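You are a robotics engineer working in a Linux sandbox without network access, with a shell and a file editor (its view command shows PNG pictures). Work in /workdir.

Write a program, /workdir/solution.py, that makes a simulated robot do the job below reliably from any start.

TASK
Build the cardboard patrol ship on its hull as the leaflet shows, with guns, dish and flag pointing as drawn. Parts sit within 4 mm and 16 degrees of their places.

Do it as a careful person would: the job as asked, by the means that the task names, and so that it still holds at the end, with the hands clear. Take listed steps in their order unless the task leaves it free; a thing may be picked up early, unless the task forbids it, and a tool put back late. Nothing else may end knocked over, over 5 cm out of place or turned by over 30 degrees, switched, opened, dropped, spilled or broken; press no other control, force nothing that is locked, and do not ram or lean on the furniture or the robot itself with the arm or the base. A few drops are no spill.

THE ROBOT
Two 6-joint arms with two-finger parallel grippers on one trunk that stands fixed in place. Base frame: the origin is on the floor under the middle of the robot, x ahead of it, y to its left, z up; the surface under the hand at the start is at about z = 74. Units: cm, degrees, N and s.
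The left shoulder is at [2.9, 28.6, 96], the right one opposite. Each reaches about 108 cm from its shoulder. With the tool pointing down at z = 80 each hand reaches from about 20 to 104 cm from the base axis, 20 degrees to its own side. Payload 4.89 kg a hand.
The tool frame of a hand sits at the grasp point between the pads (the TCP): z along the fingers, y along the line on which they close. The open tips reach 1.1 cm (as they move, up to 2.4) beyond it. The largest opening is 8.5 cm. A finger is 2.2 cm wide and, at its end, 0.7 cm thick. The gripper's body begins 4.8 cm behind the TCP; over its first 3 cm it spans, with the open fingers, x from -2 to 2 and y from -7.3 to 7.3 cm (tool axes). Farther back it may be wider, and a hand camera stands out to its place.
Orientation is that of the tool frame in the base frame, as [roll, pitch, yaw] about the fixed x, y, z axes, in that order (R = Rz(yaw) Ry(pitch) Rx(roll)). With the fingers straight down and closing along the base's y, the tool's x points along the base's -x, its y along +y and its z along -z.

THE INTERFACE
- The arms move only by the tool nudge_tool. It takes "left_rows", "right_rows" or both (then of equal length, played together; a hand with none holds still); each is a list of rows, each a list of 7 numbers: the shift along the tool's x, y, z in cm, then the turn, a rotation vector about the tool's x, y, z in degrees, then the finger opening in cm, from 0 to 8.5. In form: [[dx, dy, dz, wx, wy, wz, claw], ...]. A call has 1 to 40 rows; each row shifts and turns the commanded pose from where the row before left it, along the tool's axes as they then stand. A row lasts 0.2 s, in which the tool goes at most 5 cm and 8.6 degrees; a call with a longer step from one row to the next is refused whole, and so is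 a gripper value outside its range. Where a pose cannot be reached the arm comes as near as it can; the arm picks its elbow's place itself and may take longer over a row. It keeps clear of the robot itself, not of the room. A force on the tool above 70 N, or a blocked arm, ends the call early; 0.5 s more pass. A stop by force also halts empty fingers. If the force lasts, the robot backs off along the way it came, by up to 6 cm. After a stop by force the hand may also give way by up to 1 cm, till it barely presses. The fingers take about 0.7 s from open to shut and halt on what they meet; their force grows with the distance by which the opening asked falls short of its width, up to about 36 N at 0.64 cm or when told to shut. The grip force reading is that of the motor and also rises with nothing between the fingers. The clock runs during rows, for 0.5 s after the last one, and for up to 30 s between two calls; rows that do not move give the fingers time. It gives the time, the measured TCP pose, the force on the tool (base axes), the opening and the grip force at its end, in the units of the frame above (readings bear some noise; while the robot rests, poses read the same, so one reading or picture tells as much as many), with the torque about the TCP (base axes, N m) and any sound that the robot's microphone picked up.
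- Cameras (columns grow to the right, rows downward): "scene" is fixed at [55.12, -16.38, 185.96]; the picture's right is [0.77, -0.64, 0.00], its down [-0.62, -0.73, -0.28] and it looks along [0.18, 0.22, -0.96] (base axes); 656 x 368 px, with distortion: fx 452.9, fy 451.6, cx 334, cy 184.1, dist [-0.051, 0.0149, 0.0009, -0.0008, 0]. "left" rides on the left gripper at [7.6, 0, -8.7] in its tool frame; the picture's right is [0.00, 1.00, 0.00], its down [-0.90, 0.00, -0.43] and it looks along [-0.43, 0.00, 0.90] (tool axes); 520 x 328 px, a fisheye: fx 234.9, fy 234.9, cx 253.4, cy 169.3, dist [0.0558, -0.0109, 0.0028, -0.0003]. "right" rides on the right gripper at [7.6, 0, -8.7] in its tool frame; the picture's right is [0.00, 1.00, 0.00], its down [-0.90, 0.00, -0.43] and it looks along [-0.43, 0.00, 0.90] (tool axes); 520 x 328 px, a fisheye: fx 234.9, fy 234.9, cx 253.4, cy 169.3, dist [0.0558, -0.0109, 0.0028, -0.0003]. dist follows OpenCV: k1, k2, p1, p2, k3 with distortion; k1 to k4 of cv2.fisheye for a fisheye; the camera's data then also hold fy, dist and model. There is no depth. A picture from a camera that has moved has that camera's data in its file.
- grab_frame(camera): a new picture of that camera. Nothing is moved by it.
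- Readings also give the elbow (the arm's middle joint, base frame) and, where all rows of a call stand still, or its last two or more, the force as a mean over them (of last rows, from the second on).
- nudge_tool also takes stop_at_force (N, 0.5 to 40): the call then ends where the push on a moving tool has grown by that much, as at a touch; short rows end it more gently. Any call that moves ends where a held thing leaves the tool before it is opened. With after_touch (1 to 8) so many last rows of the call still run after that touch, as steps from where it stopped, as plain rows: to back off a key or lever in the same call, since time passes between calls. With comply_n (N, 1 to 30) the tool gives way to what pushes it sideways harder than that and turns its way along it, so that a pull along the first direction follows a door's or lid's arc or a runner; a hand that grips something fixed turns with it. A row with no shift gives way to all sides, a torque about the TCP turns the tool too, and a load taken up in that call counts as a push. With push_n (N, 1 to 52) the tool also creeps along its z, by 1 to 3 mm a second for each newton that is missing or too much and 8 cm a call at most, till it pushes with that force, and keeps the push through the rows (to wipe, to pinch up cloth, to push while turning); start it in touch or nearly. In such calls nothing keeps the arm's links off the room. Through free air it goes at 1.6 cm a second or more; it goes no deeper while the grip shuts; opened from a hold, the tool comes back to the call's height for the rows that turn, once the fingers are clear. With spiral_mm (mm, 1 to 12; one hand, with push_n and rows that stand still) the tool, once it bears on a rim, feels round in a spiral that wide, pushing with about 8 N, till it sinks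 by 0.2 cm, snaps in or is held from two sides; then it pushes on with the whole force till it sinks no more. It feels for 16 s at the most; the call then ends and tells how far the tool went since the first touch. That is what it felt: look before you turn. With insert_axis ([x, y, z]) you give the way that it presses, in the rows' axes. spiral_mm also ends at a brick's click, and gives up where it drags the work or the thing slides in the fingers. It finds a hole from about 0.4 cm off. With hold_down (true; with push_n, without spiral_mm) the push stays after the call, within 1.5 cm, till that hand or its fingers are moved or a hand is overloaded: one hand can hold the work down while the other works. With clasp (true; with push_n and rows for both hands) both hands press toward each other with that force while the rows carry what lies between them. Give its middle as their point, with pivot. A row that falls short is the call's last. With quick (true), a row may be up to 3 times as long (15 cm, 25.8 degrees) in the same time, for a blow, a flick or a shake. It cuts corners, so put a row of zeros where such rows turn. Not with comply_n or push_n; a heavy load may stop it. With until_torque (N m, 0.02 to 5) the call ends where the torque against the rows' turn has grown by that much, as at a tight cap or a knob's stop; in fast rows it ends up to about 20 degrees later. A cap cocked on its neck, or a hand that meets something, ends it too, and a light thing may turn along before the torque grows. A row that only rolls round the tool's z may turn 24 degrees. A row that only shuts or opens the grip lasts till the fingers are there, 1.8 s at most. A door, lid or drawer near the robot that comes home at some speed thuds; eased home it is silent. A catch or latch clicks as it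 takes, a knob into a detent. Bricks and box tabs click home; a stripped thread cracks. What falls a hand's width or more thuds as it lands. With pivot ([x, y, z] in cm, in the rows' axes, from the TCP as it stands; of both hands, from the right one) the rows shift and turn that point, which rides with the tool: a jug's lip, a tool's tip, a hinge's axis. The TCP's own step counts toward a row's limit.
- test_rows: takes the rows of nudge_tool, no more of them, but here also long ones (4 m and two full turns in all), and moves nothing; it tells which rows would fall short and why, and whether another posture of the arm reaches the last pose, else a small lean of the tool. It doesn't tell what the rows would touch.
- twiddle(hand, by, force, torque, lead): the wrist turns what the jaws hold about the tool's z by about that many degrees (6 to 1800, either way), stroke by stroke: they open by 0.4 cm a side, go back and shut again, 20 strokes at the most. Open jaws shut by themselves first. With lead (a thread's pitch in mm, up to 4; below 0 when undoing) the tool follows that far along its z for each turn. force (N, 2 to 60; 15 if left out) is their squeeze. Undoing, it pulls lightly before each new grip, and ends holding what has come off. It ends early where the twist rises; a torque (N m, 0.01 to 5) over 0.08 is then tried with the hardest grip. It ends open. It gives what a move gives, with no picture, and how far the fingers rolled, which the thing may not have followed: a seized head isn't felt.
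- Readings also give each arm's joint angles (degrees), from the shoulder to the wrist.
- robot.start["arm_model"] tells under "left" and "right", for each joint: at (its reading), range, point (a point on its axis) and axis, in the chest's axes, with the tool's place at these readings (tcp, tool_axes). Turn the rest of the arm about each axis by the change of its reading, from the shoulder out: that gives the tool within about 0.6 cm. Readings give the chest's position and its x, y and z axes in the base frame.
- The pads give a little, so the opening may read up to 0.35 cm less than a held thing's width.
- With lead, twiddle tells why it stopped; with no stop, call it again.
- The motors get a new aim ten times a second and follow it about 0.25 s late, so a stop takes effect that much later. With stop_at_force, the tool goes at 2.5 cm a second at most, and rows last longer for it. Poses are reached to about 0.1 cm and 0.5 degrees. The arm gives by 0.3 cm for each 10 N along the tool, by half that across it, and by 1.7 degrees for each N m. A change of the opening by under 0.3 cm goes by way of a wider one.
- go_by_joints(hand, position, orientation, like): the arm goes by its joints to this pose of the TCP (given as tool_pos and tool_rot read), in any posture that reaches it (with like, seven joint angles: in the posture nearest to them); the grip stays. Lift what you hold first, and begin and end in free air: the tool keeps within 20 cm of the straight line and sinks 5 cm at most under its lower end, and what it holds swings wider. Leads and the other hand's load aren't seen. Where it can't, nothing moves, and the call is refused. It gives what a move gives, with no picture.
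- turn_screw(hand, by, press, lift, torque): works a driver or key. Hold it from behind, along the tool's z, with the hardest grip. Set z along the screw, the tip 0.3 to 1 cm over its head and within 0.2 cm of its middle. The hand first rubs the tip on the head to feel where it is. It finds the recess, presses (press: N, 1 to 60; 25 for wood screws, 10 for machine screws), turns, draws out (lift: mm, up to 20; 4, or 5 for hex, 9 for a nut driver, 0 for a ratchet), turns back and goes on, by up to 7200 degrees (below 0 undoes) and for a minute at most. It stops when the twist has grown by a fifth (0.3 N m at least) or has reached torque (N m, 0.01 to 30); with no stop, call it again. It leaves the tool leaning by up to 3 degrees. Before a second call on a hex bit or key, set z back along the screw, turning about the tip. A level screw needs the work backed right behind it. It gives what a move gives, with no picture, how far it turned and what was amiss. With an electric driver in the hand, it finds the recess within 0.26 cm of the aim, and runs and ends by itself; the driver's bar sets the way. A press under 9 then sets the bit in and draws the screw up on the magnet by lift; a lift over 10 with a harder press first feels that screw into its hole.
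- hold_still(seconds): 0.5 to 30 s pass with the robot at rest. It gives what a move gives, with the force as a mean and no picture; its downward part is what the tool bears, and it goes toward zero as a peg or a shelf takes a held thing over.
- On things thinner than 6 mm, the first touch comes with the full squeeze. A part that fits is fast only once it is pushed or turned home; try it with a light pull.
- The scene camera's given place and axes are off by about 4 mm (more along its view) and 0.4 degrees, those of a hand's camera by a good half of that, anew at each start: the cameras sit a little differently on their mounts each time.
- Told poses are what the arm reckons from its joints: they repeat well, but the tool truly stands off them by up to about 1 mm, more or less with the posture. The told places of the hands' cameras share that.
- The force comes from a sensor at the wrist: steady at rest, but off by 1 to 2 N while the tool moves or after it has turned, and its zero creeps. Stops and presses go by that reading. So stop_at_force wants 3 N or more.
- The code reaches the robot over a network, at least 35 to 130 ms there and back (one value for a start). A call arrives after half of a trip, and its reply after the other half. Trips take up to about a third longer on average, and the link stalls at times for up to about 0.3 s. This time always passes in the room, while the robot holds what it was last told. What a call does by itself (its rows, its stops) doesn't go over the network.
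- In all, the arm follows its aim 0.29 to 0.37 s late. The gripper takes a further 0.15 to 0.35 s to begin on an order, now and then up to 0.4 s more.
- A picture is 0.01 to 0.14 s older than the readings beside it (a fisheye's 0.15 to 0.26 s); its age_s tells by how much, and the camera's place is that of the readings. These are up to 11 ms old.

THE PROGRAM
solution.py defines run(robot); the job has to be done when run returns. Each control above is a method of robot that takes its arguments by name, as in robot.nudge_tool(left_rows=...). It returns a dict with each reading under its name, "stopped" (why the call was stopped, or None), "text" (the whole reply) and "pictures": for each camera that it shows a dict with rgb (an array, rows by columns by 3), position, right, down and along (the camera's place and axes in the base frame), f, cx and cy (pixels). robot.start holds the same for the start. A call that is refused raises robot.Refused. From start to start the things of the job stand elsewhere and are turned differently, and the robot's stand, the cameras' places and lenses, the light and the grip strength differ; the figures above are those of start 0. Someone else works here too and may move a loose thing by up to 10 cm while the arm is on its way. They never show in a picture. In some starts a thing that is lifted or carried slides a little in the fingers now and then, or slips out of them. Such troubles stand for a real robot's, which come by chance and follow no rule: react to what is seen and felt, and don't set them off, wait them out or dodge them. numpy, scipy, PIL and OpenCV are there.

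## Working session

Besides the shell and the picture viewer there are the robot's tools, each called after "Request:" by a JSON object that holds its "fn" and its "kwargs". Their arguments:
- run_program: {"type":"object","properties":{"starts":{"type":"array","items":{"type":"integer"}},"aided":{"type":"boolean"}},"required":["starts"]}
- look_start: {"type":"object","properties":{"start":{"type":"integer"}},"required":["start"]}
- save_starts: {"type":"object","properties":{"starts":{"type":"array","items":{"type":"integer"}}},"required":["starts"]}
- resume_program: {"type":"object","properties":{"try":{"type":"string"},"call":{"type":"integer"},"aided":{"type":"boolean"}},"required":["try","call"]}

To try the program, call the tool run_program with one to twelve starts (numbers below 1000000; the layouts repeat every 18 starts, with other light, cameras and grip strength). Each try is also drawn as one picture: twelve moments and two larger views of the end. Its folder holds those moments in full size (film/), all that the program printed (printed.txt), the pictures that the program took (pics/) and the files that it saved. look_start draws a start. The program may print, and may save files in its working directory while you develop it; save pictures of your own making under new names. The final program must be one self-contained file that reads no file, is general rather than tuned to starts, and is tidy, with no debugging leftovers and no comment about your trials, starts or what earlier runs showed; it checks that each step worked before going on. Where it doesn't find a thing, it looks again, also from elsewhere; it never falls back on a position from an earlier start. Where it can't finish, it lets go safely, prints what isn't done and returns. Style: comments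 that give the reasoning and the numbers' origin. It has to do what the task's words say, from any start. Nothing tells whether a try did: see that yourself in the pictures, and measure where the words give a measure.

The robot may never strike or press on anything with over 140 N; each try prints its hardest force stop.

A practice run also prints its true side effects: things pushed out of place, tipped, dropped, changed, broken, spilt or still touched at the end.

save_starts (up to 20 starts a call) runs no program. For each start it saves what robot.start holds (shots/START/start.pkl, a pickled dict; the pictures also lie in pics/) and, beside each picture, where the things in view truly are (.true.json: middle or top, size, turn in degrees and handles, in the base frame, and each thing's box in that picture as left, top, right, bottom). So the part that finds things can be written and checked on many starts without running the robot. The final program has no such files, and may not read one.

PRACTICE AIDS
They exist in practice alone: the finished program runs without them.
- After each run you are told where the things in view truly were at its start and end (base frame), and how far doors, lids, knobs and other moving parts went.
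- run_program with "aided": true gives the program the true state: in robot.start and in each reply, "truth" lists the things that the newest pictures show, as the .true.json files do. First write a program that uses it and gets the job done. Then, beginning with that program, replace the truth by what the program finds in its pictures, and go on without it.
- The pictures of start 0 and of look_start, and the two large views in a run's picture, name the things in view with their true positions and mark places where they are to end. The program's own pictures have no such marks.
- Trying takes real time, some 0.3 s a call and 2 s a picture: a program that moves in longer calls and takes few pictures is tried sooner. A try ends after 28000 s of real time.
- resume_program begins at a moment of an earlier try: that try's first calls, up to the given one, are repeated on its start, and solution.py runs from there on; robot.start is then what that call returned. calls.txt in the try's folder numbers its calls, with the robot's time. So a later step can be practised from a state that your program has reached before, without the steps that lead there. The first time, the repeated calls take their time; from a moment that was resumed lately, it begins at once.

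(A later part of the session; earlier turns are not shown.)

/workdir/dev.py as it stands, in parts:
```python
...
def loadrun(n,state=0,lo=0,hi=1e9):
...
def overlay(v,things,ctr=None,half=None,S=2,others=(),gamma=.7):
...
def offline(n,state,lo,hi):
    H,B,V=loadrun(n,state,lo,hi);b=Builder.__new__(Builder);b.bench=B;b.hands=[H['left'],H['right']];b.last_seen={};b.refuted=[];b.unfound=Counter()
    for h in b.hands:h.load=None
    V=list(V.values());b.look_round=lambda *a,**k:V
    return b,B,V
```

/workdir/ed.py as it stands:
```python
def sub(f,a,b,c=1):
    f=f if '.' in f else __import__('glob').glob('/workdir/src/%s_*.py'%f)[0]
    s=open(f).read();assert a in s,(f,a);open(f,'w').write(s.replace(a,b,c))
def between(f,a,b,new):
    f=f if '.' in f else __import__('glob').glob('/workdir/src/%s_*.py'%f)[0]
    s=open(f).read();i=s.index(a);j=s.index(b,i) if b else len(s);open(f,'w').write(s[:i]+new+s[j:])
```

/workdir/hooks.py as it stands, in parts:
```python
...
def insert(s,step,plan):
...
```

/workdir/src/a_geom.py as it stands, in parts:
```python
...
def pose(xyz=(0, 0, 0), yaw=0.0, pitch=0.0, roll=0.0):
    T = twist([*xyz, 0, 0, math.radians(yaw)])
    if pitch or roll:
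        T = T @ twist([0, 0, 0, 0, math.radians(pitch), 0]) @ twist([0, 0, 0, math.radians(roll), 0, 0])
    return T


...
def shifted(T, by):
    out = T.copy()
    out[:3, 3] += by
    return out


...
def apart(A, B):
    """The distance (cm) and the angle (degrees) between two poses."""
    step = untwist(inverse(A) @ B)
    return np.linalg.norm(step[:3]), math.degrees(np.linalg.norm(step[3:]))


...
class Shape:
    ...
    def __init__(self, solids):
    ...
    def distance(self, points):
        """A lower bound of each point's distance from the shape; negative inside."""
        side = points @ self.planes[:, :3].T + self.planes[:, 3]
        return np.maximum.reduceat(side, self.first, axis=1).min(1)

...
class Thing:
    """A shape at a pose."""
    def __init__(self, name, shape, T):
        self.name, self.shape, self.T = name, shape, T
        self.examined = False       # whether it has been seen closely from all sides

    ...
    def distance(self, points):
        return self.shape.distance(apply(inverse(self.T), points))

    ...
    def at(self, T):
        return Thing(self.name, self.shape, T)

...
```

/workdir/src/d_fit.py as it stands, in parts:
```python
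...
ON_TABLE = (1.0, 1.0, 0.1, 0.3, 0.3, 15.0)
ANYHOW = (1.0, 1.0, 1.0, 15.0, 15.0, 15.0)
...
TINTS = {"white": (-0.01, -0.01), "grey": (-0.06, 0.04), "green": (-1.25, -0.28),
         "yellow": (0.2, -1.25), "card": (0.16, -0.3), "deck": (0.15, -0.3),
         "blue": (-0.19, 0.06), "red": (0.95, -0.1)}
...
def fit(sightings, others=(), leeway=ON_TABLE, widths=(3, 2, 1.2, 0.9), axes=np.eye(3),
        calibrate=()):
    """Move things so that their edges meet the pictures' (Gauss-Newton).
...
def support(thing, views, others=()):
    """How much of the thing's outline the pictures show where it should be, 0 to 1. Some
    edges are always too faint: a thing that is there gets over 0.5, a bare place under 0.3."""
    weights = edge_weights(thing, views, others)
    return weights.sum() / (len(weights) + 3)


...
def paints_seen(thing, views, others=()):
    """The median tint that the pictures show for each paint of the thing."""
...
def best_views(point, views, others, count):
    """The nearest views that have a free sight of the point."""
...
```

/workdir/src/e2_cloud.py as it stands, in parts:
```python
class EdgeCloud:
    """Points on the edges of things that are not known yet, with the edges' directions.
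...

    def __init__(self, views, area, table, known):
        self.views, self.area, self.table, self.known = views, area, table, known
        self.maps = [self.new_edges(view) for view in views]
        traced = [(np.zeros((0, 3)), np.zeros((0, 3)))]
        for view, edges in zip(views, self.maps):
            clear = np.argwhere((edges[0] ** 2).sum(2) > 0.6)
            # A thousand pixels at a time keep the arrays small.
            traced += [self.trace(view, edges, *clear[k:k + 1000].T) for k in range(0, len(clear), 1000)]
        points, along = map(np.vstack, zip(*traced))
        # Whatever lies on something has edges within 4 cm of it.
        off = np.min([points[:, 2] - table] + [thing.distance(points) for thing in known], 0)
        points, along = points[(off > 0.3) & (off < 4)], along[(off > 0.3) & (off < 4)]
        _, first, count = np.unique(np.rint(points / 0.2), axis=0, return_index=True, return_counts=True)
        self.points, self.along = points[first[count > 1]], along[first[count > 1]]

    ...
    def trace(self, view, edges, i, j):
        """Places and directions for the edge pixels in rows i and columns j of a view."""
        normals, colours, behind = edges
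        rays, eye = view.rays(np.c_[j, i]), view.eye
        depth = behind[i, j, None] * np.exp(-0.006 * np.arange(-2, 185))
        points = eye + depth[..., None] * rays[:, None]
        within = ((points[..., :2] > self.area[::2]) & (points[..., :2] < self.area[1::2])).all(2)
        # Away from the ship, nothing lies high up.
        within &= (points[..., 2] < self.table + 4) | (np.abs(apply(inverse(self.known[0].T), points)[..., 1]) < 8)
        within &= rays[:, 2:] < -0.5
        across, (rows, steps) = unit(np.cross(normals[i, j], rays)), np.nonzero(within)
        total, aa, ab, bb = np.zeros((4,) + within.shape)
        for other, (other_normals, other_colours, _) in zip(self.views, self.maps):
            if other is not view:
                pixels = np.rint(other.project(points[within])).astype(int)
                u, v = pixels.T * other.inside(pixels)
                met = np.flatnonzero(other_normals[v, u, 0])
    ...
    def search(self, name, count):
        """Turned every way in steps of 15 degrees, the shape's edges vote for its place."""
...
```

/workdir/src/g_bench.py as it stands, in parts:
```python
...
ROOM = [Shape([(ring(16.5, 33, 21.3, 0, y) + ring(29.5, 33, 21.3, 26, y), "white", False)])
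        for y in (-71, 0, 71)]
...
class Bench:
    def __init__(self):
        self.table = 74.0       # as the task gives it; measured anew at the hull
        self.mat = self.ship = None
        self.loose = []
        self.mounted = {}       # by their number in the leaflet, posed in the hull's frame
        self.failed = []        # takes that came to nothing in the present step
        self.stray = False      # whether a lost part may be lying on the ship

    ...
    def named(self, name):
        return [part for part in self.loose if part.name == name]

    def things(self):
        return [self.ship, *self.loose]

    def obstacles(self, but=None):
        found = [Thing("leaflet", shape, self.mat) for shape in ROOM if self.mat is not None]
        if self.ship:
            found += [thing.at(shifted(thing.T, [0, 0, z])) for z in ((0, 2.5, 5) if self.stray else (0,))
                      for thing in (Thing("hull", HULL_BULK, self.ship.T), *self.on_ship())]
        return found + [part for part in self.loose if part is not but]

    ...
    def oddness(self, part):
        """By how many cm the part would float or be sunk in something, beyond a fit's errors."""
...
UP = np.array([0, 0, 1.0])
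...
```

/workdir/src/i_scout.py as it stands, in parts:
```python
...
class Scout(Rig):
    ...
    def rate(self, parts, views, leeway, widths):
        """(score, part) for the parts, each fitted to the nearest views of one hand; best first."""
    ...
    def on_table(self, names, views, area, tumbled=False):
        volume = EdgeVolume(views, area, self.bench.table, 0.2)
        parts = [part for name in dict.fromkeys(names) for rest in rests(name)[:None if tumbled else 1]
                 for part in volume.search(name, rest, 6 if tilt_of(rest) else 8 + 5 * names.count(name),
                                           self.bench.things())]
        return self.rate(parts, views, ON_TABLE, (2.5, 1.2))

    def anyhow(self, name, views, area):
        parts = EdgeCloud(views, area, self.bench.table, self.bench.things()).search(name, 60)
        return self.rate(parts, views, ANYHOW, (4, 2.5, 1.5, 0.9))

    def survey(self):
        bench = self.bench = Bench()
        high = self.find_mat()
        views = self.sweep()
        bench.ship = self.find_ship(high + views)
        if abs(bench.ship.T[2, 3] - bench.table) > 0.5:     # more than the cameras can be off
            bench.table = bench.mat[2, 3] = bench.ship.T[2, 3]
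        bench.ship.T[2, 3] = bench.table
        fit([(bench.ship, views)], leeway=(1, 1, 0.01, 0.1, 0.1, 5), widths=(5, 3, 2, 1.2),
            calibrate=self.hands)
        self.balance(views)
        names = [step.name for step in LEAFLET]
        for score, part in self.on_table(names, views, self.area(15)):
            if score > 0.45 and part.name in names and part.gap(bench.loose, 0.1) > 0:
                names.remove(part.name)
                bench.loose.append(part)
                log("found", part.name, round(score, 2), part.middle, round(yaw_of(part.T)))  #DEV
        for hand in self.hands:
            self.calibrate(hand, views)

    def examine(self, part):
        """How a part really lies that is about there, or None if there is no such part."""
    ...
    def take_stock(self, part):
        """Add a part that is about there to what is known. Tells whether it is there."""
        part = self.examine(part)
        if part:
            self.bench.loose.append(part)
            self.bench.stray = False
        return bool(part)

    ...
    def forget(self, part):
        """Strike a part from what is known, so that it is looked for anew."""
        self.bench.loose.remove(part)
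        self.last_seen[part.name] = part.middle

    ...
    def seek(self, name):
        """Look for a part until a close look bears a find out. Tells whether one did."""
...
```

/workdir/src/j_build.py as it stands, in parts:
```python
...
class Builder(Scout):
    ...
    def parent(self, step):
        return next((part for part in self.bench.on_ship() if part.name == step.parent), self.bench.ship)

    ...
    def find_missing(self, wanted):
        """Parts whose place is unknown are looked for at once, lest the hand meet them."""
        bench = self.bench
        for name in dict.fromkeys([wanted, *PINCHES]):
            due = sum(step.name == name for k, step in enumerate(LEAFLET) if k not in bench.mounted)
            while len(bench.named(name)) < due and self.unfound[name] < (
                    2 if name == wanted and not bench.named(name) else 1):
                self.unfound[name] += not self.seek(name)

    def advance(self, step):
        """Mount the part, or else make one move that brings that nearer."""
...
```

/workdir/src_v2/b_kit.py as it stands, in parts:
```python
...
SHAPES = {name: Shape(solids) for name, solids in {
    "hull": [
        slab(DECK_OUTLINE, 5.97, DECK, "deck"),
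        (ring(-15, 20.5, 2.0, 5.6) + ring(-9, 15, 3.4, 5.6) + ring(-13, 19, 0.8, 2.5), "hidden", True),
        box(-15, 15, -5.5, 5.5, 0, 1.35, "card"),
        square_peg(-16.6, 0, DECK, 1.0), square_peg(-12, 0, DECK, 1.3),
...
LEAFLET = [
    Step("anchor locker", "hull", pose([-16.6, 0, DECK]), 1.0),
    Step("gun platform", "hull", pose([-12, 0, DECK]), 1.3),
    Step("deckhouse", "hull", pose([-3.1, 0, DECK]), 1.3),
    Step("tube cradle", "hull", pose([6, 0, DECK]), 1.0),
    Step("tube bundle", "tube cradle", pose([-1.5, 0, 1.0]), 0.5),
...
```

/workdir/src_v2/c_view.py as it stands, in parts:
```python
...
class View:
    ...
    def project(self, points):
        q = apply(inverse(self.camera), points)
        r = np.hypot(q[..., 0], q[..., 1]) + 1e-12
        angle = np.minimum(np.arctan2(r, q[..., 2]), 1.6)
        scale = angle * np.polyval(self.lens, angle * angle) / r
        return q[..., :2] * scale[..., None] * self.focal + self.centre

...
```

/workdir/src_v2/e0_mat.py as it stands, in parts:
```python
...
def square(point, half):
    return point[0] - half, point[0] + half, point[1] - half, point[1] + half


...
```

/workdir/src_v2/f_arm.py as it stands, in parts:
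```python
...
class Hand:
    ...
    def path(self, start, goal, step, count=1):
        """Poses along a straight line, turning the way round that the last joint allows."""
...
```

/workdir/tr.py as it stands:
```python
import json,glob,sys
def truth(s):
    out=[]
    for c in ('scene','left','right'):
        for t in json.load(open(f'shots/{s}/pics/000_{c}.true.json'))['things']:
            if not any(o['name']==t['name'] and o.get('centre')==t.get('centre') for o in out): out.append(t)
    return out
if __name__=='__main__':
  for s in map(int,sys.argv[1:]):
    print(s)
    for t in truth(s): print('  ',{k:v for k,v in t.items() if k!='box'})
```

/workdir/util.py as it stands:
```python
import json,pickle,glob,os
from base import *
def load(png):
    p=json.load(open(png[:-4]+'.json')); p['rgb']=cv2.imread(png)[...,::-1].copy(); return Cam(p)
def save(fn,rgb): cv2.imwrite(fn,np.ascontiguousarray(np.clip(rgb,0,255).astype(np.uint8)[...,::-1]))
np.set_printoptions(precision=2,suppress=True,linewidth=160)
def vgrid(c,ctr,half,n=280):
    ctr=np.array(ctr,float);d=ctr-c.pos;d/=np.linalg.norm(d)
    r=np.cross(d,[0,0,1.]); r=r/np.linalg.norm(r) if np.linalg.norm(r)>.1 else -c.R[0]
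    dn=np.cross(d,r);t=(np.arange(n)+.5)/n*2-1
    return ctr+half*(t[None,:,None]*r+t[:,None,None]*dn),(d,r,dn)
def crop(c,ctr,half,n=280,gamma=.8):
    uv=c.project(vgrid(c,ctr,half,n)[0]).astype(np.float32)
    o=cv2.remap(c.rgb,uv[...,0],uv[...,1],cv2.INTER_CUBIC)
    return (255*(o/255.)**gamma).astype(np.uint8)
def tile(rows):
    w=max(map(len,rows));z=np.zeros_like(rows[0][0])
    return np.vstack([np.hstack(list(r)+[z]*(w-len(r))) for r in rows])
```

```bash
cd /workdir; python lg.py 16 | sed -E 's/; 0\.[0-9]+ \[[^]]*\] [0-9]+; 0\.[0-9]+ \[[^]]*\] [0-9]+;//g; s/ flat [0-9.]+ odd 0.00//g; s/ lean 0\.[0-9]+//'
```

```text
== /workdir/runs/016_start18
82 gun platform l w 2.94 s.70 s.07 | it is not where it was | SEEK gun platform 0.71 [56.1 12.6 75.6] 0 | EXAM gun platform [56.06 12.56 75.69] [-0. -0. 1.] like 0.73 ev 651.82 8.0 [ 0. -0. -1.]
130 deckhouse l w 5.80 s.79 s.83 s.83 L.76 L.78 P[0.35 F-0.91,-0.43,6.31] L.79 P ok0.05/.80
185 tube bundle r lean 9.92 w 1.40 s.79 s.61 s.50 L.41 L.68 P ok0.07/.72
307 small gun r w 1.40 s.70 s.67 s.64 | it has slipped out of the fingers | SEEK small gun 0.60 [ 80.5 -35.6 74.8] 179 | EXAM small gun [ 80.51 -35.56 74.79] [-0.02 0. -1. ] like 0.53 ev 201.21 80.0 [ 0.2 -0.  1. ]
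339 small gun RELAY r lean 60.00 w 1.40 179>89 s.64 s.63 s.61 laid0.15 | EXAM small gun [ 60.53 -11.95 75.93] [-1. -0. 0.] like 0.59 ev 244.24 87.0 [-1.  0.  0.2]
363 small gun RELAY r lean 30.00 w 1.40 89>0 s.71 s.61 laid0.09 | EXAM small gun [59.52 -9.44 74.77] [-0.02 -0. 1. ] like 0.64 ev 276.01 143.0 [-0. -1. 0.]
386 small gun r w 1.40 s.69 s.68 s.63 L.49 L1[0.38 0.49 0. 0.01 -0.21 0.02 0.47 0.73 0.06 -1.26 9.55] P ok0.09/.72
403 radome r w 1.80 s.60 s.75 s.58 L1[0.17 0.61 -0. 0.01 -0.22 0.01 0.63 -0.01 0.01 -0.2 1.44] L.61 P ok0.08/.85
438 mast tower r w 2.34 s.55 s.73 s.75 L.66 L.62 P ok0.01/.43 | EXAM mast tower [73.73 -0.64 88.08] [0. 0. 1.] like 0.49 ev 239.11 -9.0 [ 0.  -0.1 -1. ] | SEEK mast tower 0.00 [ 71.7 -11.5 79.7] 180 | SEEK mast tower 0.43 [73.7 -0.6 88.1] 0 | EXAM mast tower [73.73 -0.63 88.08] [ 0. -0. 1.] like 0.50 ev 252.91 -8.0 [-0.  -0.1 -1. ]
insp 66 66 63 59 39 62 73 61 62 64 62 55 67 73 67 66 59 60 54 54 | parts are mounted.
  end 576 CHECKPOINT 20 clock 1270.10 cpu 280.04 MB 299
== /workdir/runs/016_start19
83 gun platform l w 2.94 s.71 s.08 | it is not where it was | SEEK gun platform 0.69 [82.6 45.9 75.5] 0 | EXAM gun platform [82.61 45.88 75.6 ] [-0. 0. 1.] like 0.76 ev 627.88 54.0 [ 0.  1.  -0.2]
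129 deckhouse l w 5.80 s.86 s.85 s.88 L.80 L.81 P[0.41 F-2.16,0.81,9.8] L.79 P ok0.04/.79
271 small gun r w 1.40 s.87 s.66 s.61 L.65 L.56 P[0.11 F-0.02,-1.38,2.52] P ok0.06/.67
insp 54 70 63 66 55 68 75 69 69 69 68 63 70 76 64 65 67 65 60 62 | parts are mounted.
  end 447 CHECKPOINT 20 clock 857.20 cpu 116.57 MB 245
== /workdir/runs/016_start22
65 anchor locker l w 1.80 s.89 s.42 s.53 L.77 L.57 P ok0.04/.80
168 helideck r w 5.80 s.91 s0.07 | it is not where it was | SEEK helideck 0.83 [ 83.8 -13.8 74.5] 0 | EXAM helideck [ 83.81 -13.75 74.59] [-0. 0. 1.] like 0.78 ev 1048.60 658.0 [ 0. 0. -1.]
214 hangar r w 5.80 s.82 s.76 s.79 L2[0.41 0.65 0. 0.02 0.22 0.05 0.83 -0.02 0.02 0.33 3.10] | it has slid in the fingers laid0.1 | EXAM hangar [ 50.97 -21.88 75.82] [-0. 0. 1.] like 0.70 ev 903.21 221.0 [0. 0. 1.]
379 mast tower l w 2.34 s.60 s.76 s.78 L1[0.49 0.64 -0. -0.06 -0.13 0.25 0.67 -0.05 -0.06 -0.07 0.25] L.65 P ok0.05/.60
450 red flag r w 1.30 s.73 s.63 s.72 L.59 L.62 p(-0.16,-0.07,-0.00) P ok0.06/.75
insp 71 71 70 67 55 67 72 69 67 69 70 63 72 77 67 64 67 65 58 62 | parts are mounted.
  end 468 CHECKPOINT 20 clock 926.70 cpu 148.33 MB 304
== /workdir/runs/016_start24
65 anchor locker l w 1.80 s.89 s.15 | it is not where it was | SEEK anchor locker 0.77 [85.6 1.8 74.7] 0 | EXAM anchor locker [85.6 1.77 74.71] [0. 0. 1.] like 0.75 ev 272.25 251.0 [ 0. 0. -1.]
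266 small gun l lean 9.94 w 1.40 s.89 s.81 s.77 L.63 L.69 P[0.1 F0.21,-1.85,3.1] P ok0.11/.78
303 small gun r w 1.40 s.87 s.73 s.68 L.58 L.42 P ok0.04/.75
insp 73 72 71 67 56 69 75 70 69 70 71 66 75 78 70 64 67 69 62 65 | parts are mounted.
  end 444 CHECKPOINT 20 clock 818.70 cpu 103.78 MB 251
== /workdir/runs/016_start25
 | SEEK red flag 0.71 [101.3 -34.2 76.2] 0 | EXAM red flag [101.34 -34.16 76.23] [-0. -0. 1.] like 0.70 ev 371.98 28.0 [ 0.1 -0.  1. ]
194 tube bundle r w 5.00 s.86 s.60 s.73 L1[0.68 0.79 0. -0. 0.06 0.01 0.79 0.03 -0. 0.02 0.07] L.90 P ok0.05/.70
248 hangar r lean 10.13 w 5.80 s.82 s.82 s.79 | it has slipped out of the fingers | SEEK hangar 0.76 [91.8 -7.9 75.9] 0 | EXAM hangar [91.79 -7.89 75.85] [-0. 0. 1.] like 0.76 ev 1081.63 416.0 [ 0. -0. 1.]
351 small gun r w 1.40 s.89 s.78 s.76 | it has slipped out of the fingers | SEEK small gun 0.71 [ 81. -28.7 74.8] 0 | EXAM small gun [ 81. -28.66 74.8 ] [-0.01 0. 1. ] like 0.70 ev 279.75 182.0 [ 0. -1. 0.]
522 red flag RELAY r lean 30.00 w 1.30 0>0 s.67 s.63 s.71 laid0.08 | EXAM red flag [ 58.13 -21.27 76.22] [0. 0. 1.] like 0.57 ev 284.59 -0.0 [-0. -0. -1.]
insp 57 68 62 67 51 68 80 69 71 70 70 64 74 80 72 64 66 66 63 64 | parts are mounted.
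  end 562 CHECKPOINT 20 clock 1152.40 cpu 206.60 MB 334
== /workdir/runs/016_start26
100 deckhouse l w 5.80 s.81 s.82 s.81 L1[0.29 0.68 0. 0.01 0.56 0.34 0.72 0. 0.01 0.56 0.96] L.74 P[0.33 F-1.35,0.12,6.52] L.76 P ok0.12/.80
138 tube bundle l lean 10.09 w 5.00 s.88 s.78 s.79 L.83 L.73 P ok0.32/.52 | EXAM tube bundle [73.41 6.4 81.79] [-0.09 0. 1. ] like 0.67 ev 206.37 198.0 [-0.1 -0.  -1. ]
220 bridge l w 4.60 s.68 s.58 s.54 | it has slipped out of the fingers | GONE mast platform | SEEK bridge 0.34 [91.6 12.1 76.6] 89 | SEEK bridge 0.37 [90.9 11.8 76.5] 89 | SEEK bridge 0.35 [91.7 12. 76.6] 89 | SEEK bridge 0.34 [91.2 11.4 76.4] 89 | SEEK bridge 0.31 [91.3 12.2 76.4] 90 | SEEK bridge 0.32 [91.1 11.9 76.7] 90 | SEEK bridge 0.31 [90.9 11.6 76.4] 89 | SEEK bridge 0.00 [71.8 23.5 73.4] 89 | SEEK bridge 0.00 [78.4 -8.1 76.3] 89 | SEEK bridge 0.35 [91.6 12.1 76.7] 89 | SEEK bridge 0.34 [91.1 11.4 76.4] 89 | SEEK bridge 0.31 [91.2 12.2 76.4] 90 | SEEK bridge 0.32 [91.1 11.9 76.7] 90 | SEEK bridge 0.32 [90.9 11.6 76.5] 89 | SEEK bridge 0.00 [68.4 10.3 74.8] 0 | SEEK bridge 0.00 [78.6 -8.1 76.3] 89 | SEEK mast platform 0.47 [89.3 8.4 75.1] 0 | EXAM mast platform [89.35 8.38 75.08] [-0.01 0.01 1. ] like 0.47 ev 199.04 127.0 [-0. -0. 1.] | SEEK mast platform 0.36 [89.4 8.3 75. ] 0 | SEEK mast platform 0.52 [89.3 8.3 75. ] 0 | EXAM mast platform [89.35 8.38 75.08] [-0. 0.01 1. ] like 0.47 ev 194.36 124.0 [-0. -0. 1.] | SEEK mast platform 0.35 [91.5 11.6 76.8] 89 | SEEK mast platform 0.39 [89.3 8.3 75. ] 0 | SEEK mast platform 0.36 [89.3 8.4 75. ] 0 | SEEK mast platform 0.24 [89.6 9.3 74.5] 165 | SEEK mast platform 0.01 [79.4 16.2 75.5] 89 | SEEK mast platform 0.00 [78.3 -6.5 75. ] 0 | FAILED the bridge could not be found
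668 small gun RELAY r lean 29.67 w 1.40 0>89 s.76 s.78 laid0.08 | EXAM small gun [87.01 0.53 76. ] [-1. -0. 0.] like 0.61 ev 234.60 134.0 [0. 1. 0.]
694 small gun RELAY r lean 30.00 w 1.40 89>0 s.74 s.72 laid0.07 | EXAM small gun [87.01 -0.64 74.81] [-0.01 -0. 1. ] like 0.68 ev 315.25 159.0 [-0. -0. -1.]
788 main gun l w 2.50 s.71 s.60 s.56 L.61 L.63 P ok0.03/.68 63 66 71 70 73 73 80 64 59 65 76 60 66 | FAILED the bridge could not be found 62 67 70 70 71 72 80 64 61 63 75 60 66 | FAILED the bridge could not be found 63 66 71 72 73 71 80 64 60 64 76 61 66 | FAILED the bridge could not be found 62 67 72 71 72 72 79 62 61 64 76 61 66
  end 878 CHECKPOINT 20 clock 2291.70 cpu 1635.17 MB 389
== /workdir/runs/016_start27
65 anchor locker r lean 10.11 w 1.80 s.83 s.49 s.39 L.59 L.54 P ok0.04/.76
186 hangar l lean 10.51 w 5.80 s.70 s.76 s.67 L.65 L.68 P ok0.08/.76 | EXAM hangar [73.49 -8.96 81.82] [-0.01 0. 1. ] like 0.69 ev 808.03 378.0 [ 0. -0. 1.]
253 small gun r w 1.40 s.79 s.65 s.63 L.66 L.56 P[0.14 F-0.97,-1.26,3.41] P ok0.08/.74
341 mast tower r w 2.34 s.63 s.61 s.56 L.53 L.52 p(-0.05,0.05,-0.15) P ok0.09/.44 | EXAM mast tower [73.54 2.43 88.23] [0. 0. 1.] like 0.56 ev 348.78 -5.0 [ 0.  -0.1 -1. ]
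390 radar dish r w 1.40 s.65 s.64 s.60 L.50 L.45 p(0.00,0.02,0.13) P ok0.13/.54
408 mast r w 1.40 s.63 s.60 s.56 L.53 L.49 P ok0.21/.71
insp 46 60 60 61 46 61 74 64 64 65 65 56 70 74 67 62 59 62 52 57 | parts are mounted.
  end 442 CHECKPOINT 20 clock 879.70 cpu 125.96 MB 262
== /workdir/runs/016_start35
117 tube cradle l w 5.80 s.82 s.80 s.78 L1[0.28 0.79 -0. 0.02 0.58 0.07 0.79 0.01 0.02 0.58 0.20] L.83 P ok0.07/.85
134 tube bundle l w 5.00 s.87 s.63 s.67 L.74 L.79 P[0.15 F-0.96,0.48,4.27] P[0.15 F-0.8,0.07,3.66] P[0.13 F-2.57,0.37,5.55] P[0.16 F0.39,0.25,3.3] L.80 P[0.13 F-0.53,-0.51,2.94] P[0.14 F-0.44,1.17,3.51] P ok0.11/.68
166 tube bundle l w 5.00 s.82 s.75 s.74 L.76 L.81 P[0.21 F-1.19,0.4,3.44] P[0.22 F-0.95,0.97,4.74] P[0.2 F1.3,-0.14,2.87] P[0.37 F-1.1,0.96,8.38] L.80 P[0.21 F-1.3,0.51,4.53] P[0.22 F0.05,-0.01,3.13] P[0.21 F0.4,-0.17,4.04] P[0.2 F-1.88,-0.48,4.06] L.82 P[0.21 F-0.31,1.75,3.95] P[0.24 F-0.51,1.19,4.64] P[0.2 F-0.92,0.77,4.28] P[0.18 F0.81,1.08,3.97] L.81 P[0.23 F-0.2,-0.23,4.32] P[0.23 F-0.38,-1.14,4.4] P[0.24 F-1.4,0.38,4.24] P[0.2 F-0.88,0.22,3.95] L.82 P[0.27 F-3.62,-0.32,5.64] P[0.2 F-0.96,0.87,4.31] P[0.21 F-0.97,-0.07,4.42] P[0.21 F-0.77,0.71,4.56] L.84 P[0.2 F1.21,0.98,4.26] P[0.35 F-0.98,1.03,7.17] P[0.21 F-0.3,0.67,5.54] P[0.35 F-1.49,0.86,7.19] | it does not go on laid0.25 | EXAM tube bundle [ 54.07 -13.86 74.13] [ 0.05 -0. 1. ] like 0.65 ev 193.11 191.0 [-0. -0. -1.]
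325 small gun r w 1.40 s.66 s.67 | a move ended early: stopped in row 8 right hand: the force on the tool changed by as much as was asked; the commanded pose now lies on the row's line  | SEEK small gun 0.70 [56.1 3.6 74.2] 2 | EXAM small gun [56.07 3.61 74.26] [-0.03 -0. 1. ] like 0.69 ev 290.56 187.0 [-0. 1. 0.]
356 small gun r w 1.40 s.63 s.77 s.65 L.63 L.48 P[0.09 F-0.93,0.45,2.55] P ok0.10/.78
393 small gun r w 1.40 s.63 s.55 | a move ended early: stopped in row 8 right hand: the force on the tool changed by as much as was asked; the commanded pose now lies on the row's line  | SEEK small gun 0.67 [ 46.6 -30.5 74.3] 4 | EXAM small gun [ 46.57 -30.43 74.25] [-0.03 0.01 1. ] like 0.61 ev 251.30 124.0 [-0. 1. -0.]
476 main gun l w 2.50 s.79 s.77 | a move ended early: stopped in row 8 left hand: the force on the tool changed by as much as was asked; the commanded pose now lies on the row's line a | SEEK main gun 0.73 [66.2 24.2 74.5] 0 | EXAM main gun [66.2 24.24 74.45] [-0.01 0. 1. ] like 0.75 ev 609.12 227.0 [0. 0. 1.]
559 radar dish r w 1.40 s.71 s.53 s.50 L.46 L.39 P ok0.04/.65
576 mast l w 1.40 s.72 s.71 s.69 L1[0.52 0.64 -0. 0.03 -0.07 0.01 0.64 -0.04 0.03 -0.02 0.11] L.62 P ok0.06/.79
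insp 65 63 62 63 49 62 69 63 65 64 64 55 68 74 63 64 58 59 54 56 | parts are mounted.
  end 612 CHECKPOINT 20 clock 1277.00 cpu 194.86 MB 305
```

```bash
cd /workdir && grep -h " cal " runs/01[56]*/printed.txt | cut -c 1-120; cat > t3.py <<'EOF'
from dev import *
from collections import defaultdict
np.set_printoptions(precision=2,suppress=True,linewidth=200)
A=defaultdict(list)
for d in sorted(glob.glob('runs/01[56]_*')):
    n=d[5:8]+'_'+d.split('start')[1];H,B,V=loadrun(n,0,0,64);V=list(V.values());o=defaultdict(list)
    for p in B.loose:
        for v in best_views(p.middle,V,[B.ship],3):
            for k,t in paints_seen(p,[v],B.things()).items():A[k].append(t);o[k].append(t)
    print(n,'%.2f'%B.table,H['left'].cast,H['right'].cast,np.min(o['green'],0),np.max(o['green'],0))
for k in A:print(k,TINTS[k],*np.percentile(A[k],[1,50,99],axis=0))
EOF
python t3.py
```

```text
  58 cal left [ 0.43  0.13  0.06  0.01  0.1  -0.1 ] [72.63  4.33 74.03] 0.78
  65 cal right [ 0.04 -0.04 -0.12  0.01 -0.28  0.26] [72.66  4.38 74.04] 0.72
  58 cal left [ 0.06  0.04  0.13  0.11 -0.02  0.27] [73.52 -1.98 74.05] 0.75
  65 cal right [ 0.16  0.18 -0.25  0.09  0.1   0.03] [73.54 -2.09 74.01] 0.76
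  58 cal left [ 0.24  0.09 -0.13  0.12 -0.06  0.03] [61.18 -7.09 74.  ] 0.74
  65 cal right [-0.06 -0.04 -0.21  0.09  0.12  0.19] [61.05 -7.17 74.01] 0.71
  58 cal left [ 0.11  0.12  0.36  0.16 -0.1  -0.04] [63.52  3.   74.01] 0.73
  65 cal right [-0.08  0.05  0.13 -0.12  0.05  0.13] [63.46  3.06 74.02] 0.70
  58 cal left [ 0.11 -0.08  0.51 -0.06 -0.1   0.15] [73.7  -0.17 74.08] 0.70
  65 cal right [ 0.15  0.06  0.13 -0.28 -0.33  0.02] [73.68 -0.05 74.02] 0.72
  58 cal left [ 0.05 -0.06  0.34  0.23 -0.1   0.11] [58.51  8.02 74.02] 0.76
  65 cal right [-0.03 -0.08  0.18 -0.05  0.09 -0.  ] [58.49  8.04 74.02] 0.76
  58 cal left [-0.14 -0.18  0.38  0.   -0.03  0.08] [63.51  8.   74.02] 0.74
  65 cal right [ 0.06  0.08 -0.06  0.34  0.51 -0.1 ] [63.43  8.05 73.98] 0.71
  58 cal left [ 0.03  0.14  0.1   0.2  -0.02  0.05] [62.35 17.41 73.99] 0.78
  65 cal right [ 0.46  0.23 -0.29  0.04 -0.42  0.25] [62.37 17.43 74.02] 0.77
  58 cal left [-0.2   0.14  0.53 -0.06  0.3   0.11] [72.94 -2.89 74.08] 0.76
  65 cal right [ 0.09  0.08  0.15  0.04 -0.18 -0.11] [72.93 -2.81 74.05] 0.78
  58 cal left [ 0.19 -0.24  0.25  0.03  0.1  -0.31] [73.41 11.01 74.09] 0.73
  65 cal right [ 0.3   0.01 -0.11 -0.09 -0.01  0.09] [73.37 10.97 74.04] 0.77
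  58 cal left [ 0.11  0.26  0.33  0.38  0.1  -0.03] [73.52  2.96 74.13] 0.71
  65 cal right [-0.22  0.25 -0.35  0.17  0.05 -0.  ] [73.53  3.02 74.02] 0.68
  58 cal left [-0.2  -0.13  0.68  0.16 -0.16 -0.32] [66.54 -3.22 73.49] 0.75
  65 cal right [ 0.25  0.11 -0.09 -0.06 -0.06  0.32] [66.55 -3.27 73.44] 0.69
015_10 74.00 [-0.06  0.02] [-0.06  0.01] [-1.45 -0.33] [-1.18 -0.26]
015_11 74.00 [-0.02  0.02] [-0.03  0.02] [-1.47 -0.3 ] [-1.26 -0.23]
015_13 74.00 [ 0.02 -0.02] [ 0.04 -0.03] [-1.42 -0.3 ] [-1.17 -0.19]
015_5 74.00 [-0.01  0.04] [-0.03  0.06] [-1.41 -0.41] [-0.92 -0.25]
016_18 74.00 [ 0.01 -0.03] [-0.03 -0.  ] [-1.4  -0.34] [-0.96 -0.26]
016_19 74.00 [ 0.02 -0.04] [-0.01 -0.01] [-1.44 -0.39] [-1.04 -0.28]
016_22 74.00 [-0.01 -0.  ] [-0.04  0.02] [-1.52 -0.35] [-1.14 -0.23]
016_24 74.00 [ 0.04 -0.03] [ 0.16 -0.1 ] [-1.4  -0.29] [-1.21 -0.24]
016_25 74.00 [-0.01  0.05] [0.   0.05] [-1.45 -0.32] [-1.13 -0.29]
016_26 74.00 [-0. -0.] [-0.03  0.01] [-1.42 -0.3 ] [-1.24 -0.21]
016_27 74.00 [-0.04  0.04] [-0.02  0.05] [-1.42 -0.31] [-0.97 -0.28]
016_35 73.38 [-0.02  0.01] [-0.02  0.02] [-1.45 -0.3 ] [-1.16 -0.27]
white (-0.01, -0.01) [-0.12 -0.2 ] [ 0.01 -0.03] [0.12 0.08]
grey (-0.06, 0.04) [-0.08 -0.06] [-0.03  0.02] [0.03 0.06]
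card (0.16, -0.3) [ 0.14 -0.37] [ 0.19 -0.32] [ 0.23 -0.28]
blue (-0.19, 0.06) [-0.28 -0.17] [-0.14  0.05] [0.08 0.14]
green (-1.25, -0.28) [-1.47 -0.39] [-1.36 -0.29] [-0.96 -0.21]
yellow (0.2, -1.25) [ 0.16 -1.52] [ 0.23 -1.34] [ 0.32 -1.09]
red (0.95, -0.1) [ 0.1 -0.3] [ 0.72 -0.03] [1.4  0.12]
```

```bash
cd /workdir && cat > t3.py <<'EOF'
from dev import *
np.set_printoptions(precision=2,suppress=True,linewidth=200)
b,B,V=offline('16_26',8,230,243);print(len(V))
p=B.named('bridge')[0];b.forget(p);q=B.named('mast platform')[0];b.forget(q);pt=np.r_[90,12,B.table];area=square(pt,12)
r=b.on_table([p.name],V,area,True)[:2]+b.anyhow(p.name,V,area)[:2]+b.on_table([q.name],V,area,True)[:1]
for s,x in r:print(round(s,2),x.middle,x.T[2,:3],support(x,V,B.things()),paints_seen(x,V,B.things()),B.oddness(x))
save('tmp/a.png',tile([[overlay(v,t,r[0][1].middle,75,2) for v in V[:6:2]+V[5:]] for t in([],[r[0][1],r[-1][1]])]))
EOF
python t3.py
```

```text
7Traceback (most recent call last):
  File "/workdir/t3.py", line 4, in <module>
    p=B.named('bridge')[0];b.forget(p);q=B.named('mast platform')[0];b.forget(q);pt=np.r_[90,12,B.table];area=square(pt,12)
      ~~~~~~~~~~~~~~~~~^^^
IndexError: list index out of range
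```

```bash
cd /workdir && sed -i "s/^p=B.named('bridge')\[0\];b.forget(p);q=B.named('mast platform')\[0\];b.forget(q)/p=B.named('bridge')[0];b.forget(p);q=B.named('mast platform')[0];b.forget(q);V=V[:6]/; s/'16_26',8/'16_26',7/" t3.py; python t3.py
```

```text
7
0.35 [90.79 11.69 76.4 ] [-0.01 -1.    0.01] 0.33628225757739577 {'green': array([-1.47, -0.29])} 0.0
0.29 [91.32 12.04 76.98] [1.   0.01 0.  ] 0.27899268082668693 {'green': array([-1.35, -0.28])} 0.0
0.3 [89.92  8.63 72.67] [ 0.86  0.07 -0.5 ] 0.2973652441816726 {'green': array([-1.25, -0.29])} 4.166172578229407
0.3 [90.43  9.9  76.09] [0.89 0.46 0.04] 0.2848820042228385 {'green': array([-1.39, -0.28])} 1.0172536328170025
0.47 [89.33  8.41 75.07] [-0. -0.  1.] 0.4785766015689918 {'green': array([-1.27, -0.29])} 0.0
```

View /workdir/tmp/a.png

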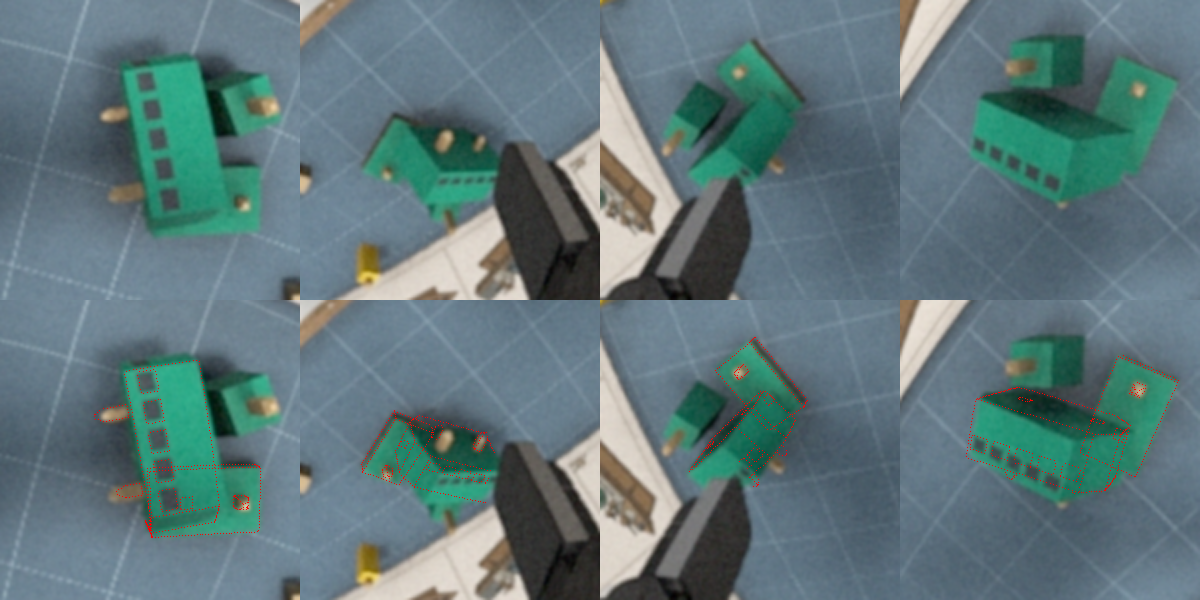

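```bash
cd /workdir && python - <<'EOF'
import sys;sys.path.insert(0,'/workdir')
from ed import *
sub('i','''        if abs(bench.ship.T[2, 3] - bench.table) > 0.5:     # more than the cameras can be off
            bench.table = bench.mat[2, 3] = bench.ship.T[2, 3]
''','')
sub('g',"# as the task gives it; measured anew at the hull","# as the task gives it")
EOF
cat > t3.py <<'EOF'
from dev import *
np.set_printoptions(precision=2,suppress=True,linewidth=200)
b,B,V=offline('16_26',7,230,243)
p=B.named('bridge')[0];b.forget(p);q=B.named('mast platform')[0];b.forget(q);V=V[:6];pt=np.r_[90,12,B.table];area=square(pt,12)
r=b.on_table([p.name],V,area,True)[:6]
r=b.rate([x for _,x in r],V,ANYHOW,(5,3,2,1.2))
for s,x in r:print(round(s,2),x.middle,x.T[2,:3],support(x,V,B.things()),B.oddness(x))
x=r[0][1];c=EdgeCloud(V,area,B.table,B.things());d=x.distance(c.points);print(len(d),(abs(d)<.2).sum(),(abs(d)<2).sum())
S=c.search('bridge',60);print(S[0].vs,S[-1].vs,sorted([(np.round(apart(t.T,x.T)[::-1],1).tolist(),t.vs) for t in S])[:3])
def ov(v):
    im=overlay(v,[],x.middle,75,2);o=np.rint(v.project(x.middle)-75)
    for u in (v.project(c.points)-o+.5)*2:
        if 0<=min(u) and max(u)<300:im[int(u[1]),int(u[0])]=(255,255,0)
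    return im
save('tmp/a.png',tile([[ov(V[0]),ov(V[5]),overlay(V[0],[x],x.middle,75,2),overlay(V[5],[x],x.middle,75,2)]]))
EOF
python t3.py
```

```text
0.65 [91.01 11.83 77.  ] [ 0.37  0.93 -0.  ] 0.644480072542933 0.0
0.37 [90.7  11.64 76.82] [-0.11 -0.99 -0.  ] 0.3597660629289272 0.0
0.29 [91.39 10.54 76.46] [-0.    1.   -0.01] 0.2822137017251917 0.10577139705392524
0.29 [91.96 10.91 76.68] [ 1.    0.01 -0.02] 0.26950792794032197 0.19692136619502776
0.17 [91.42 12.07 76.64] [ 1.   -0.02  0.02] 0.2810666034702623 0.26388022073123807
-0.1 [91.42 12.13 76.22] [-1.    0.06  0.03] 0.28214301558688776 0.8170276846566509
1728 100 272
(1, np.float64(0.35714285714285715)) (60, np.float64(0.22727272727272727)) [([63.1, 10.5], (23, np.float64(0.2621359223300971))), ([71.5, 6.5], (16, np.float64(0.275))), ([71.5, 11.3], (13, np.float64(0.27631578947368424)))]
```

View /workdir/tmp/a.png

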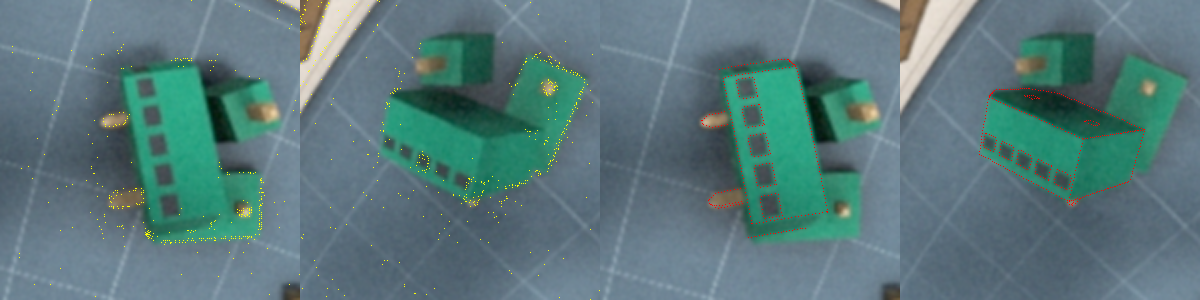

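```bash
cd /workdir && python - <<'EOF'
import sys;sys.path.insert(0,'/workdir')
from ed import *
sub('e2','''    def __init__(self, views, area, table, known):
        self.views, self.area, self.table, self.known = views, area, table, known
''','''    def __init__(self, views, area, bench, reach):
        """Only points within reach (cm) of the table or of a known thing are kept."""
        self.views, self.area, self.reach = views, area, reach
        self.table, self.known = bench.table, bench.things()
''')
between('e2',"        # Whatever lies on something has edges","        _, first, count",'''        off = np.min([points[:, 2] - self.table] + [thing.distance(points) for thing in self.known], 0)
        keep = (off > 0.3) & (off < reach)
        keep &= np.min([leaflet.distance(points) for leaflet in bench.leaflets()], 0) > 0.3
        points, along = points[keep], along[keep]
''')
sub('e2',"self.table + 4) |","self.table + self.reach) |")
sub('g','''    def obstacles(self, but=None):
        found = [Thing("leaflet", shape, self.mat) for shape in ROOM if self.mat is not None]
''','''    def leaflets(self):
        return [Thing("leaflet", shape, self.mat) for shape in ROOM if self.mat is not None]

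    def obstacles(self, but=None):
        found = self.leaflets()
''')
sub('i','''        return self.rate(parts, views, ON_TABLE, (2.5, 1.2))
''','''        rated = self.rate(parts, views, ON_TABLE, (2.5, 1.2))
        # A fallen part may also be propped on a neighbour.
        propped = [part.at(shifted(part.T, z * UP)) for _, part in rated[:6] for z in (0, 0.6) if tumbled]
        return rated + self.rate(propped, views, ANYHOW, (5, 3, 2, 1.2))
''')
sub('i','''        parts = EdgeCloud(views, area, self.bench.table, self.bench.things()).search(name, 60)
''','''        parts = EdgeCloud(views, area, self.bench, 2 + 1.2 * SHAPES[name].radius).search(name, 60)
''')
sub('i','''            self.bench.stray = False
''','')
sub('j','''                self.unfound[name] += not self.seek(name)
''','''                self.unfound[name] += not self.seek(name)
        bench.stray = False
''')
EOF
cat > t4.py <<'EOF'
from dev import *
import dev,re
np.set_printoptions(precision=2,suppress=True,linewidth=200)
E=[]
for d in sorted(glob.glob('runs/01[56]_*')):
    n=d[5:8]+'_'+d.split('start')[1]
    for l in open(d+'/printed.txt'):
        w=l.split()
        if 'CHECKPOINT' in l:st=int(w[2])
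        if ' EXAM ' in l:E.append((n,st,int(w[0]),re.search(r'EXAM ([a-z ]+) \[',l)[1],np.array(re.search(r'\[([^]]*)\]',l)[1].split(),float)))
rng=np.random.default_rng(int(sys.argv[1]));out=[]
dev.log=lambda *a:out.append(a)
for n,st,c,name,m in E[int(sys.argv[1])::2]:
    if n=='016_35':continue
    for nm in (name,rng.choice([k for k in['anchor locker','radome','small gun','tube bundle','radar dish','red flag','mast tower','gun platform'] if k!=name])):
        b,B,V=offline(n,st,c-11,c);B.loose=[p for p in B.loose if p.name!=name or (name in('small gun','tube bundle') and np.linalg.norm(p.middle-m)>3)]
        t=time.time();b.examine(Thing(nm,SHAPES[nm],pose(m-SHAPES[nm].middle)));a=out[-1]
        print(n,name,'as',nm if nm!=name else 'TRUE','d%.1f like %.2f odd %.2f ev %d'%(np.linalg.norm(a[2]-m),a[5],a[9],a[11]),'%ds'%(time.time()-t),flush=True)
EOF
(timeout 570 python t4.py 0 > tmp/o0 2>&1 & timeout 570 python t4.py 1 > tmp/o1 2>&1; wait); cat tmp/o0 tmp/o1 | grep -v "TRUE d0.0 like 0.[678]"
```

```text
015_10 helideck as mast tower d9.1 like -0.19 odd 0.95 ev -23 27s
015_10 radar dish as red flag d2.7 like -0.45 odd 2.39 ev 0 30s
015_10 red flag as tube bundle d1.9 like 0.37 odd 0.00 ev 18 17s
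015_11 deckhouse as small gun d4.8 like 0.25 odd 0.85 ev -7 17s
015_11 tube bundle as small gun d2.6 like 0.03 odd 1.17 ev -8 19s
015_13 hangar as anchor locker d2.2 like 0.35 odd 0.01 ev 1 23s
016_18 gun platform as anchor locker d1.1 like 0.37 odd 0.00 ev 15 17s
016_18 small gun as TRUE d0.0 like 0.59 odd 0.00 ev 244 23s
016_18 small gun as anchor locker d1.2 like 0.12 odd 0.00 ev -184 23s
016_18 mast tower as TRUE d0.0 like 0.50 odd 0.00 ev 239 31s
016_18 mast tower as radome d13.0 like 0.00 odd 0.30 ev 0 18s
016_19 gun platform as red flag d4.2 like -0.14 odd 2.54 ev 0 16s
016_22 hangar as red flag d3.7 like 0.00 odd 1.47 ev -5 19s
015_10 radar dish as tube bundle d1.5 like 0.43 odd 0.00 ev 45 25s
015_10 radar dish as tube bundle d5.0 like 0.41 odd 0.38 ev 16 23s
015_10 red flag as mast tower d10.5 like -0.20 odd 4.83 ev 0 27s
015_11 tube bundle as gun platform d6.1 like 0.37 odd 2.03 ev 0 24s
015_11 mast platform as anchor locker d3.3 like 0.02 odd 1.22 ev -3 23s
015_5 red flag as radome d1.5 like 0.37 odd 0.00 ev 10 21s
016_18 small gun as TRUE d0.0 like 0.53 odd 0.00 ev 200 16s
016_18 small gun as mast tower d2.6 like -0.26 odd 3.14 ev 0 20s
016_18 small gun as gun platform d1.5 like 0.07 odd 3.06 ev 0 34s
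016_18 mast tower as TRUE d0.0 like 0.50 odd 0.00 ev 253 31s
016_18 mast tower as radome d5.1 like 0.17 odd 15.25 ev 0 17s
016_22 helideck as small gun d1.3 like 0.21 odd 2.18 ev 0 14s
016_24 anchor locker as gun platform d8.4 like 0.37 odd 0.06 ev 15 20s
```

```bash
cd /workdir && cat > t3.py <<'EOF'
from dev import *
b,B,V=offline('16_18',15,454,467);print(len(V))
B.loose=[p for p in B.loose if p.name!='mast tower']
x=Thing('mast tower',SHAPES['mast tower'],b.parent(LEAFLET[15]).T@LEAFLET[15].seat);fit([(x,V[1:])],B.things(),ANYHOW)
print([round(support(x,[v],B.things()),2) for v in V])
save('tmp/a.png',tile([[overlay(v,t,x.middle,50,2) for v in V[:6]] for t in([],[x])]))
EOF
python t3.py
```

```text
6
[np.float64(0.42), np.float64(0.49), np.float64(0.53), np.float64(0.47), np.float64(0.49), np.float64(0.49)]
```

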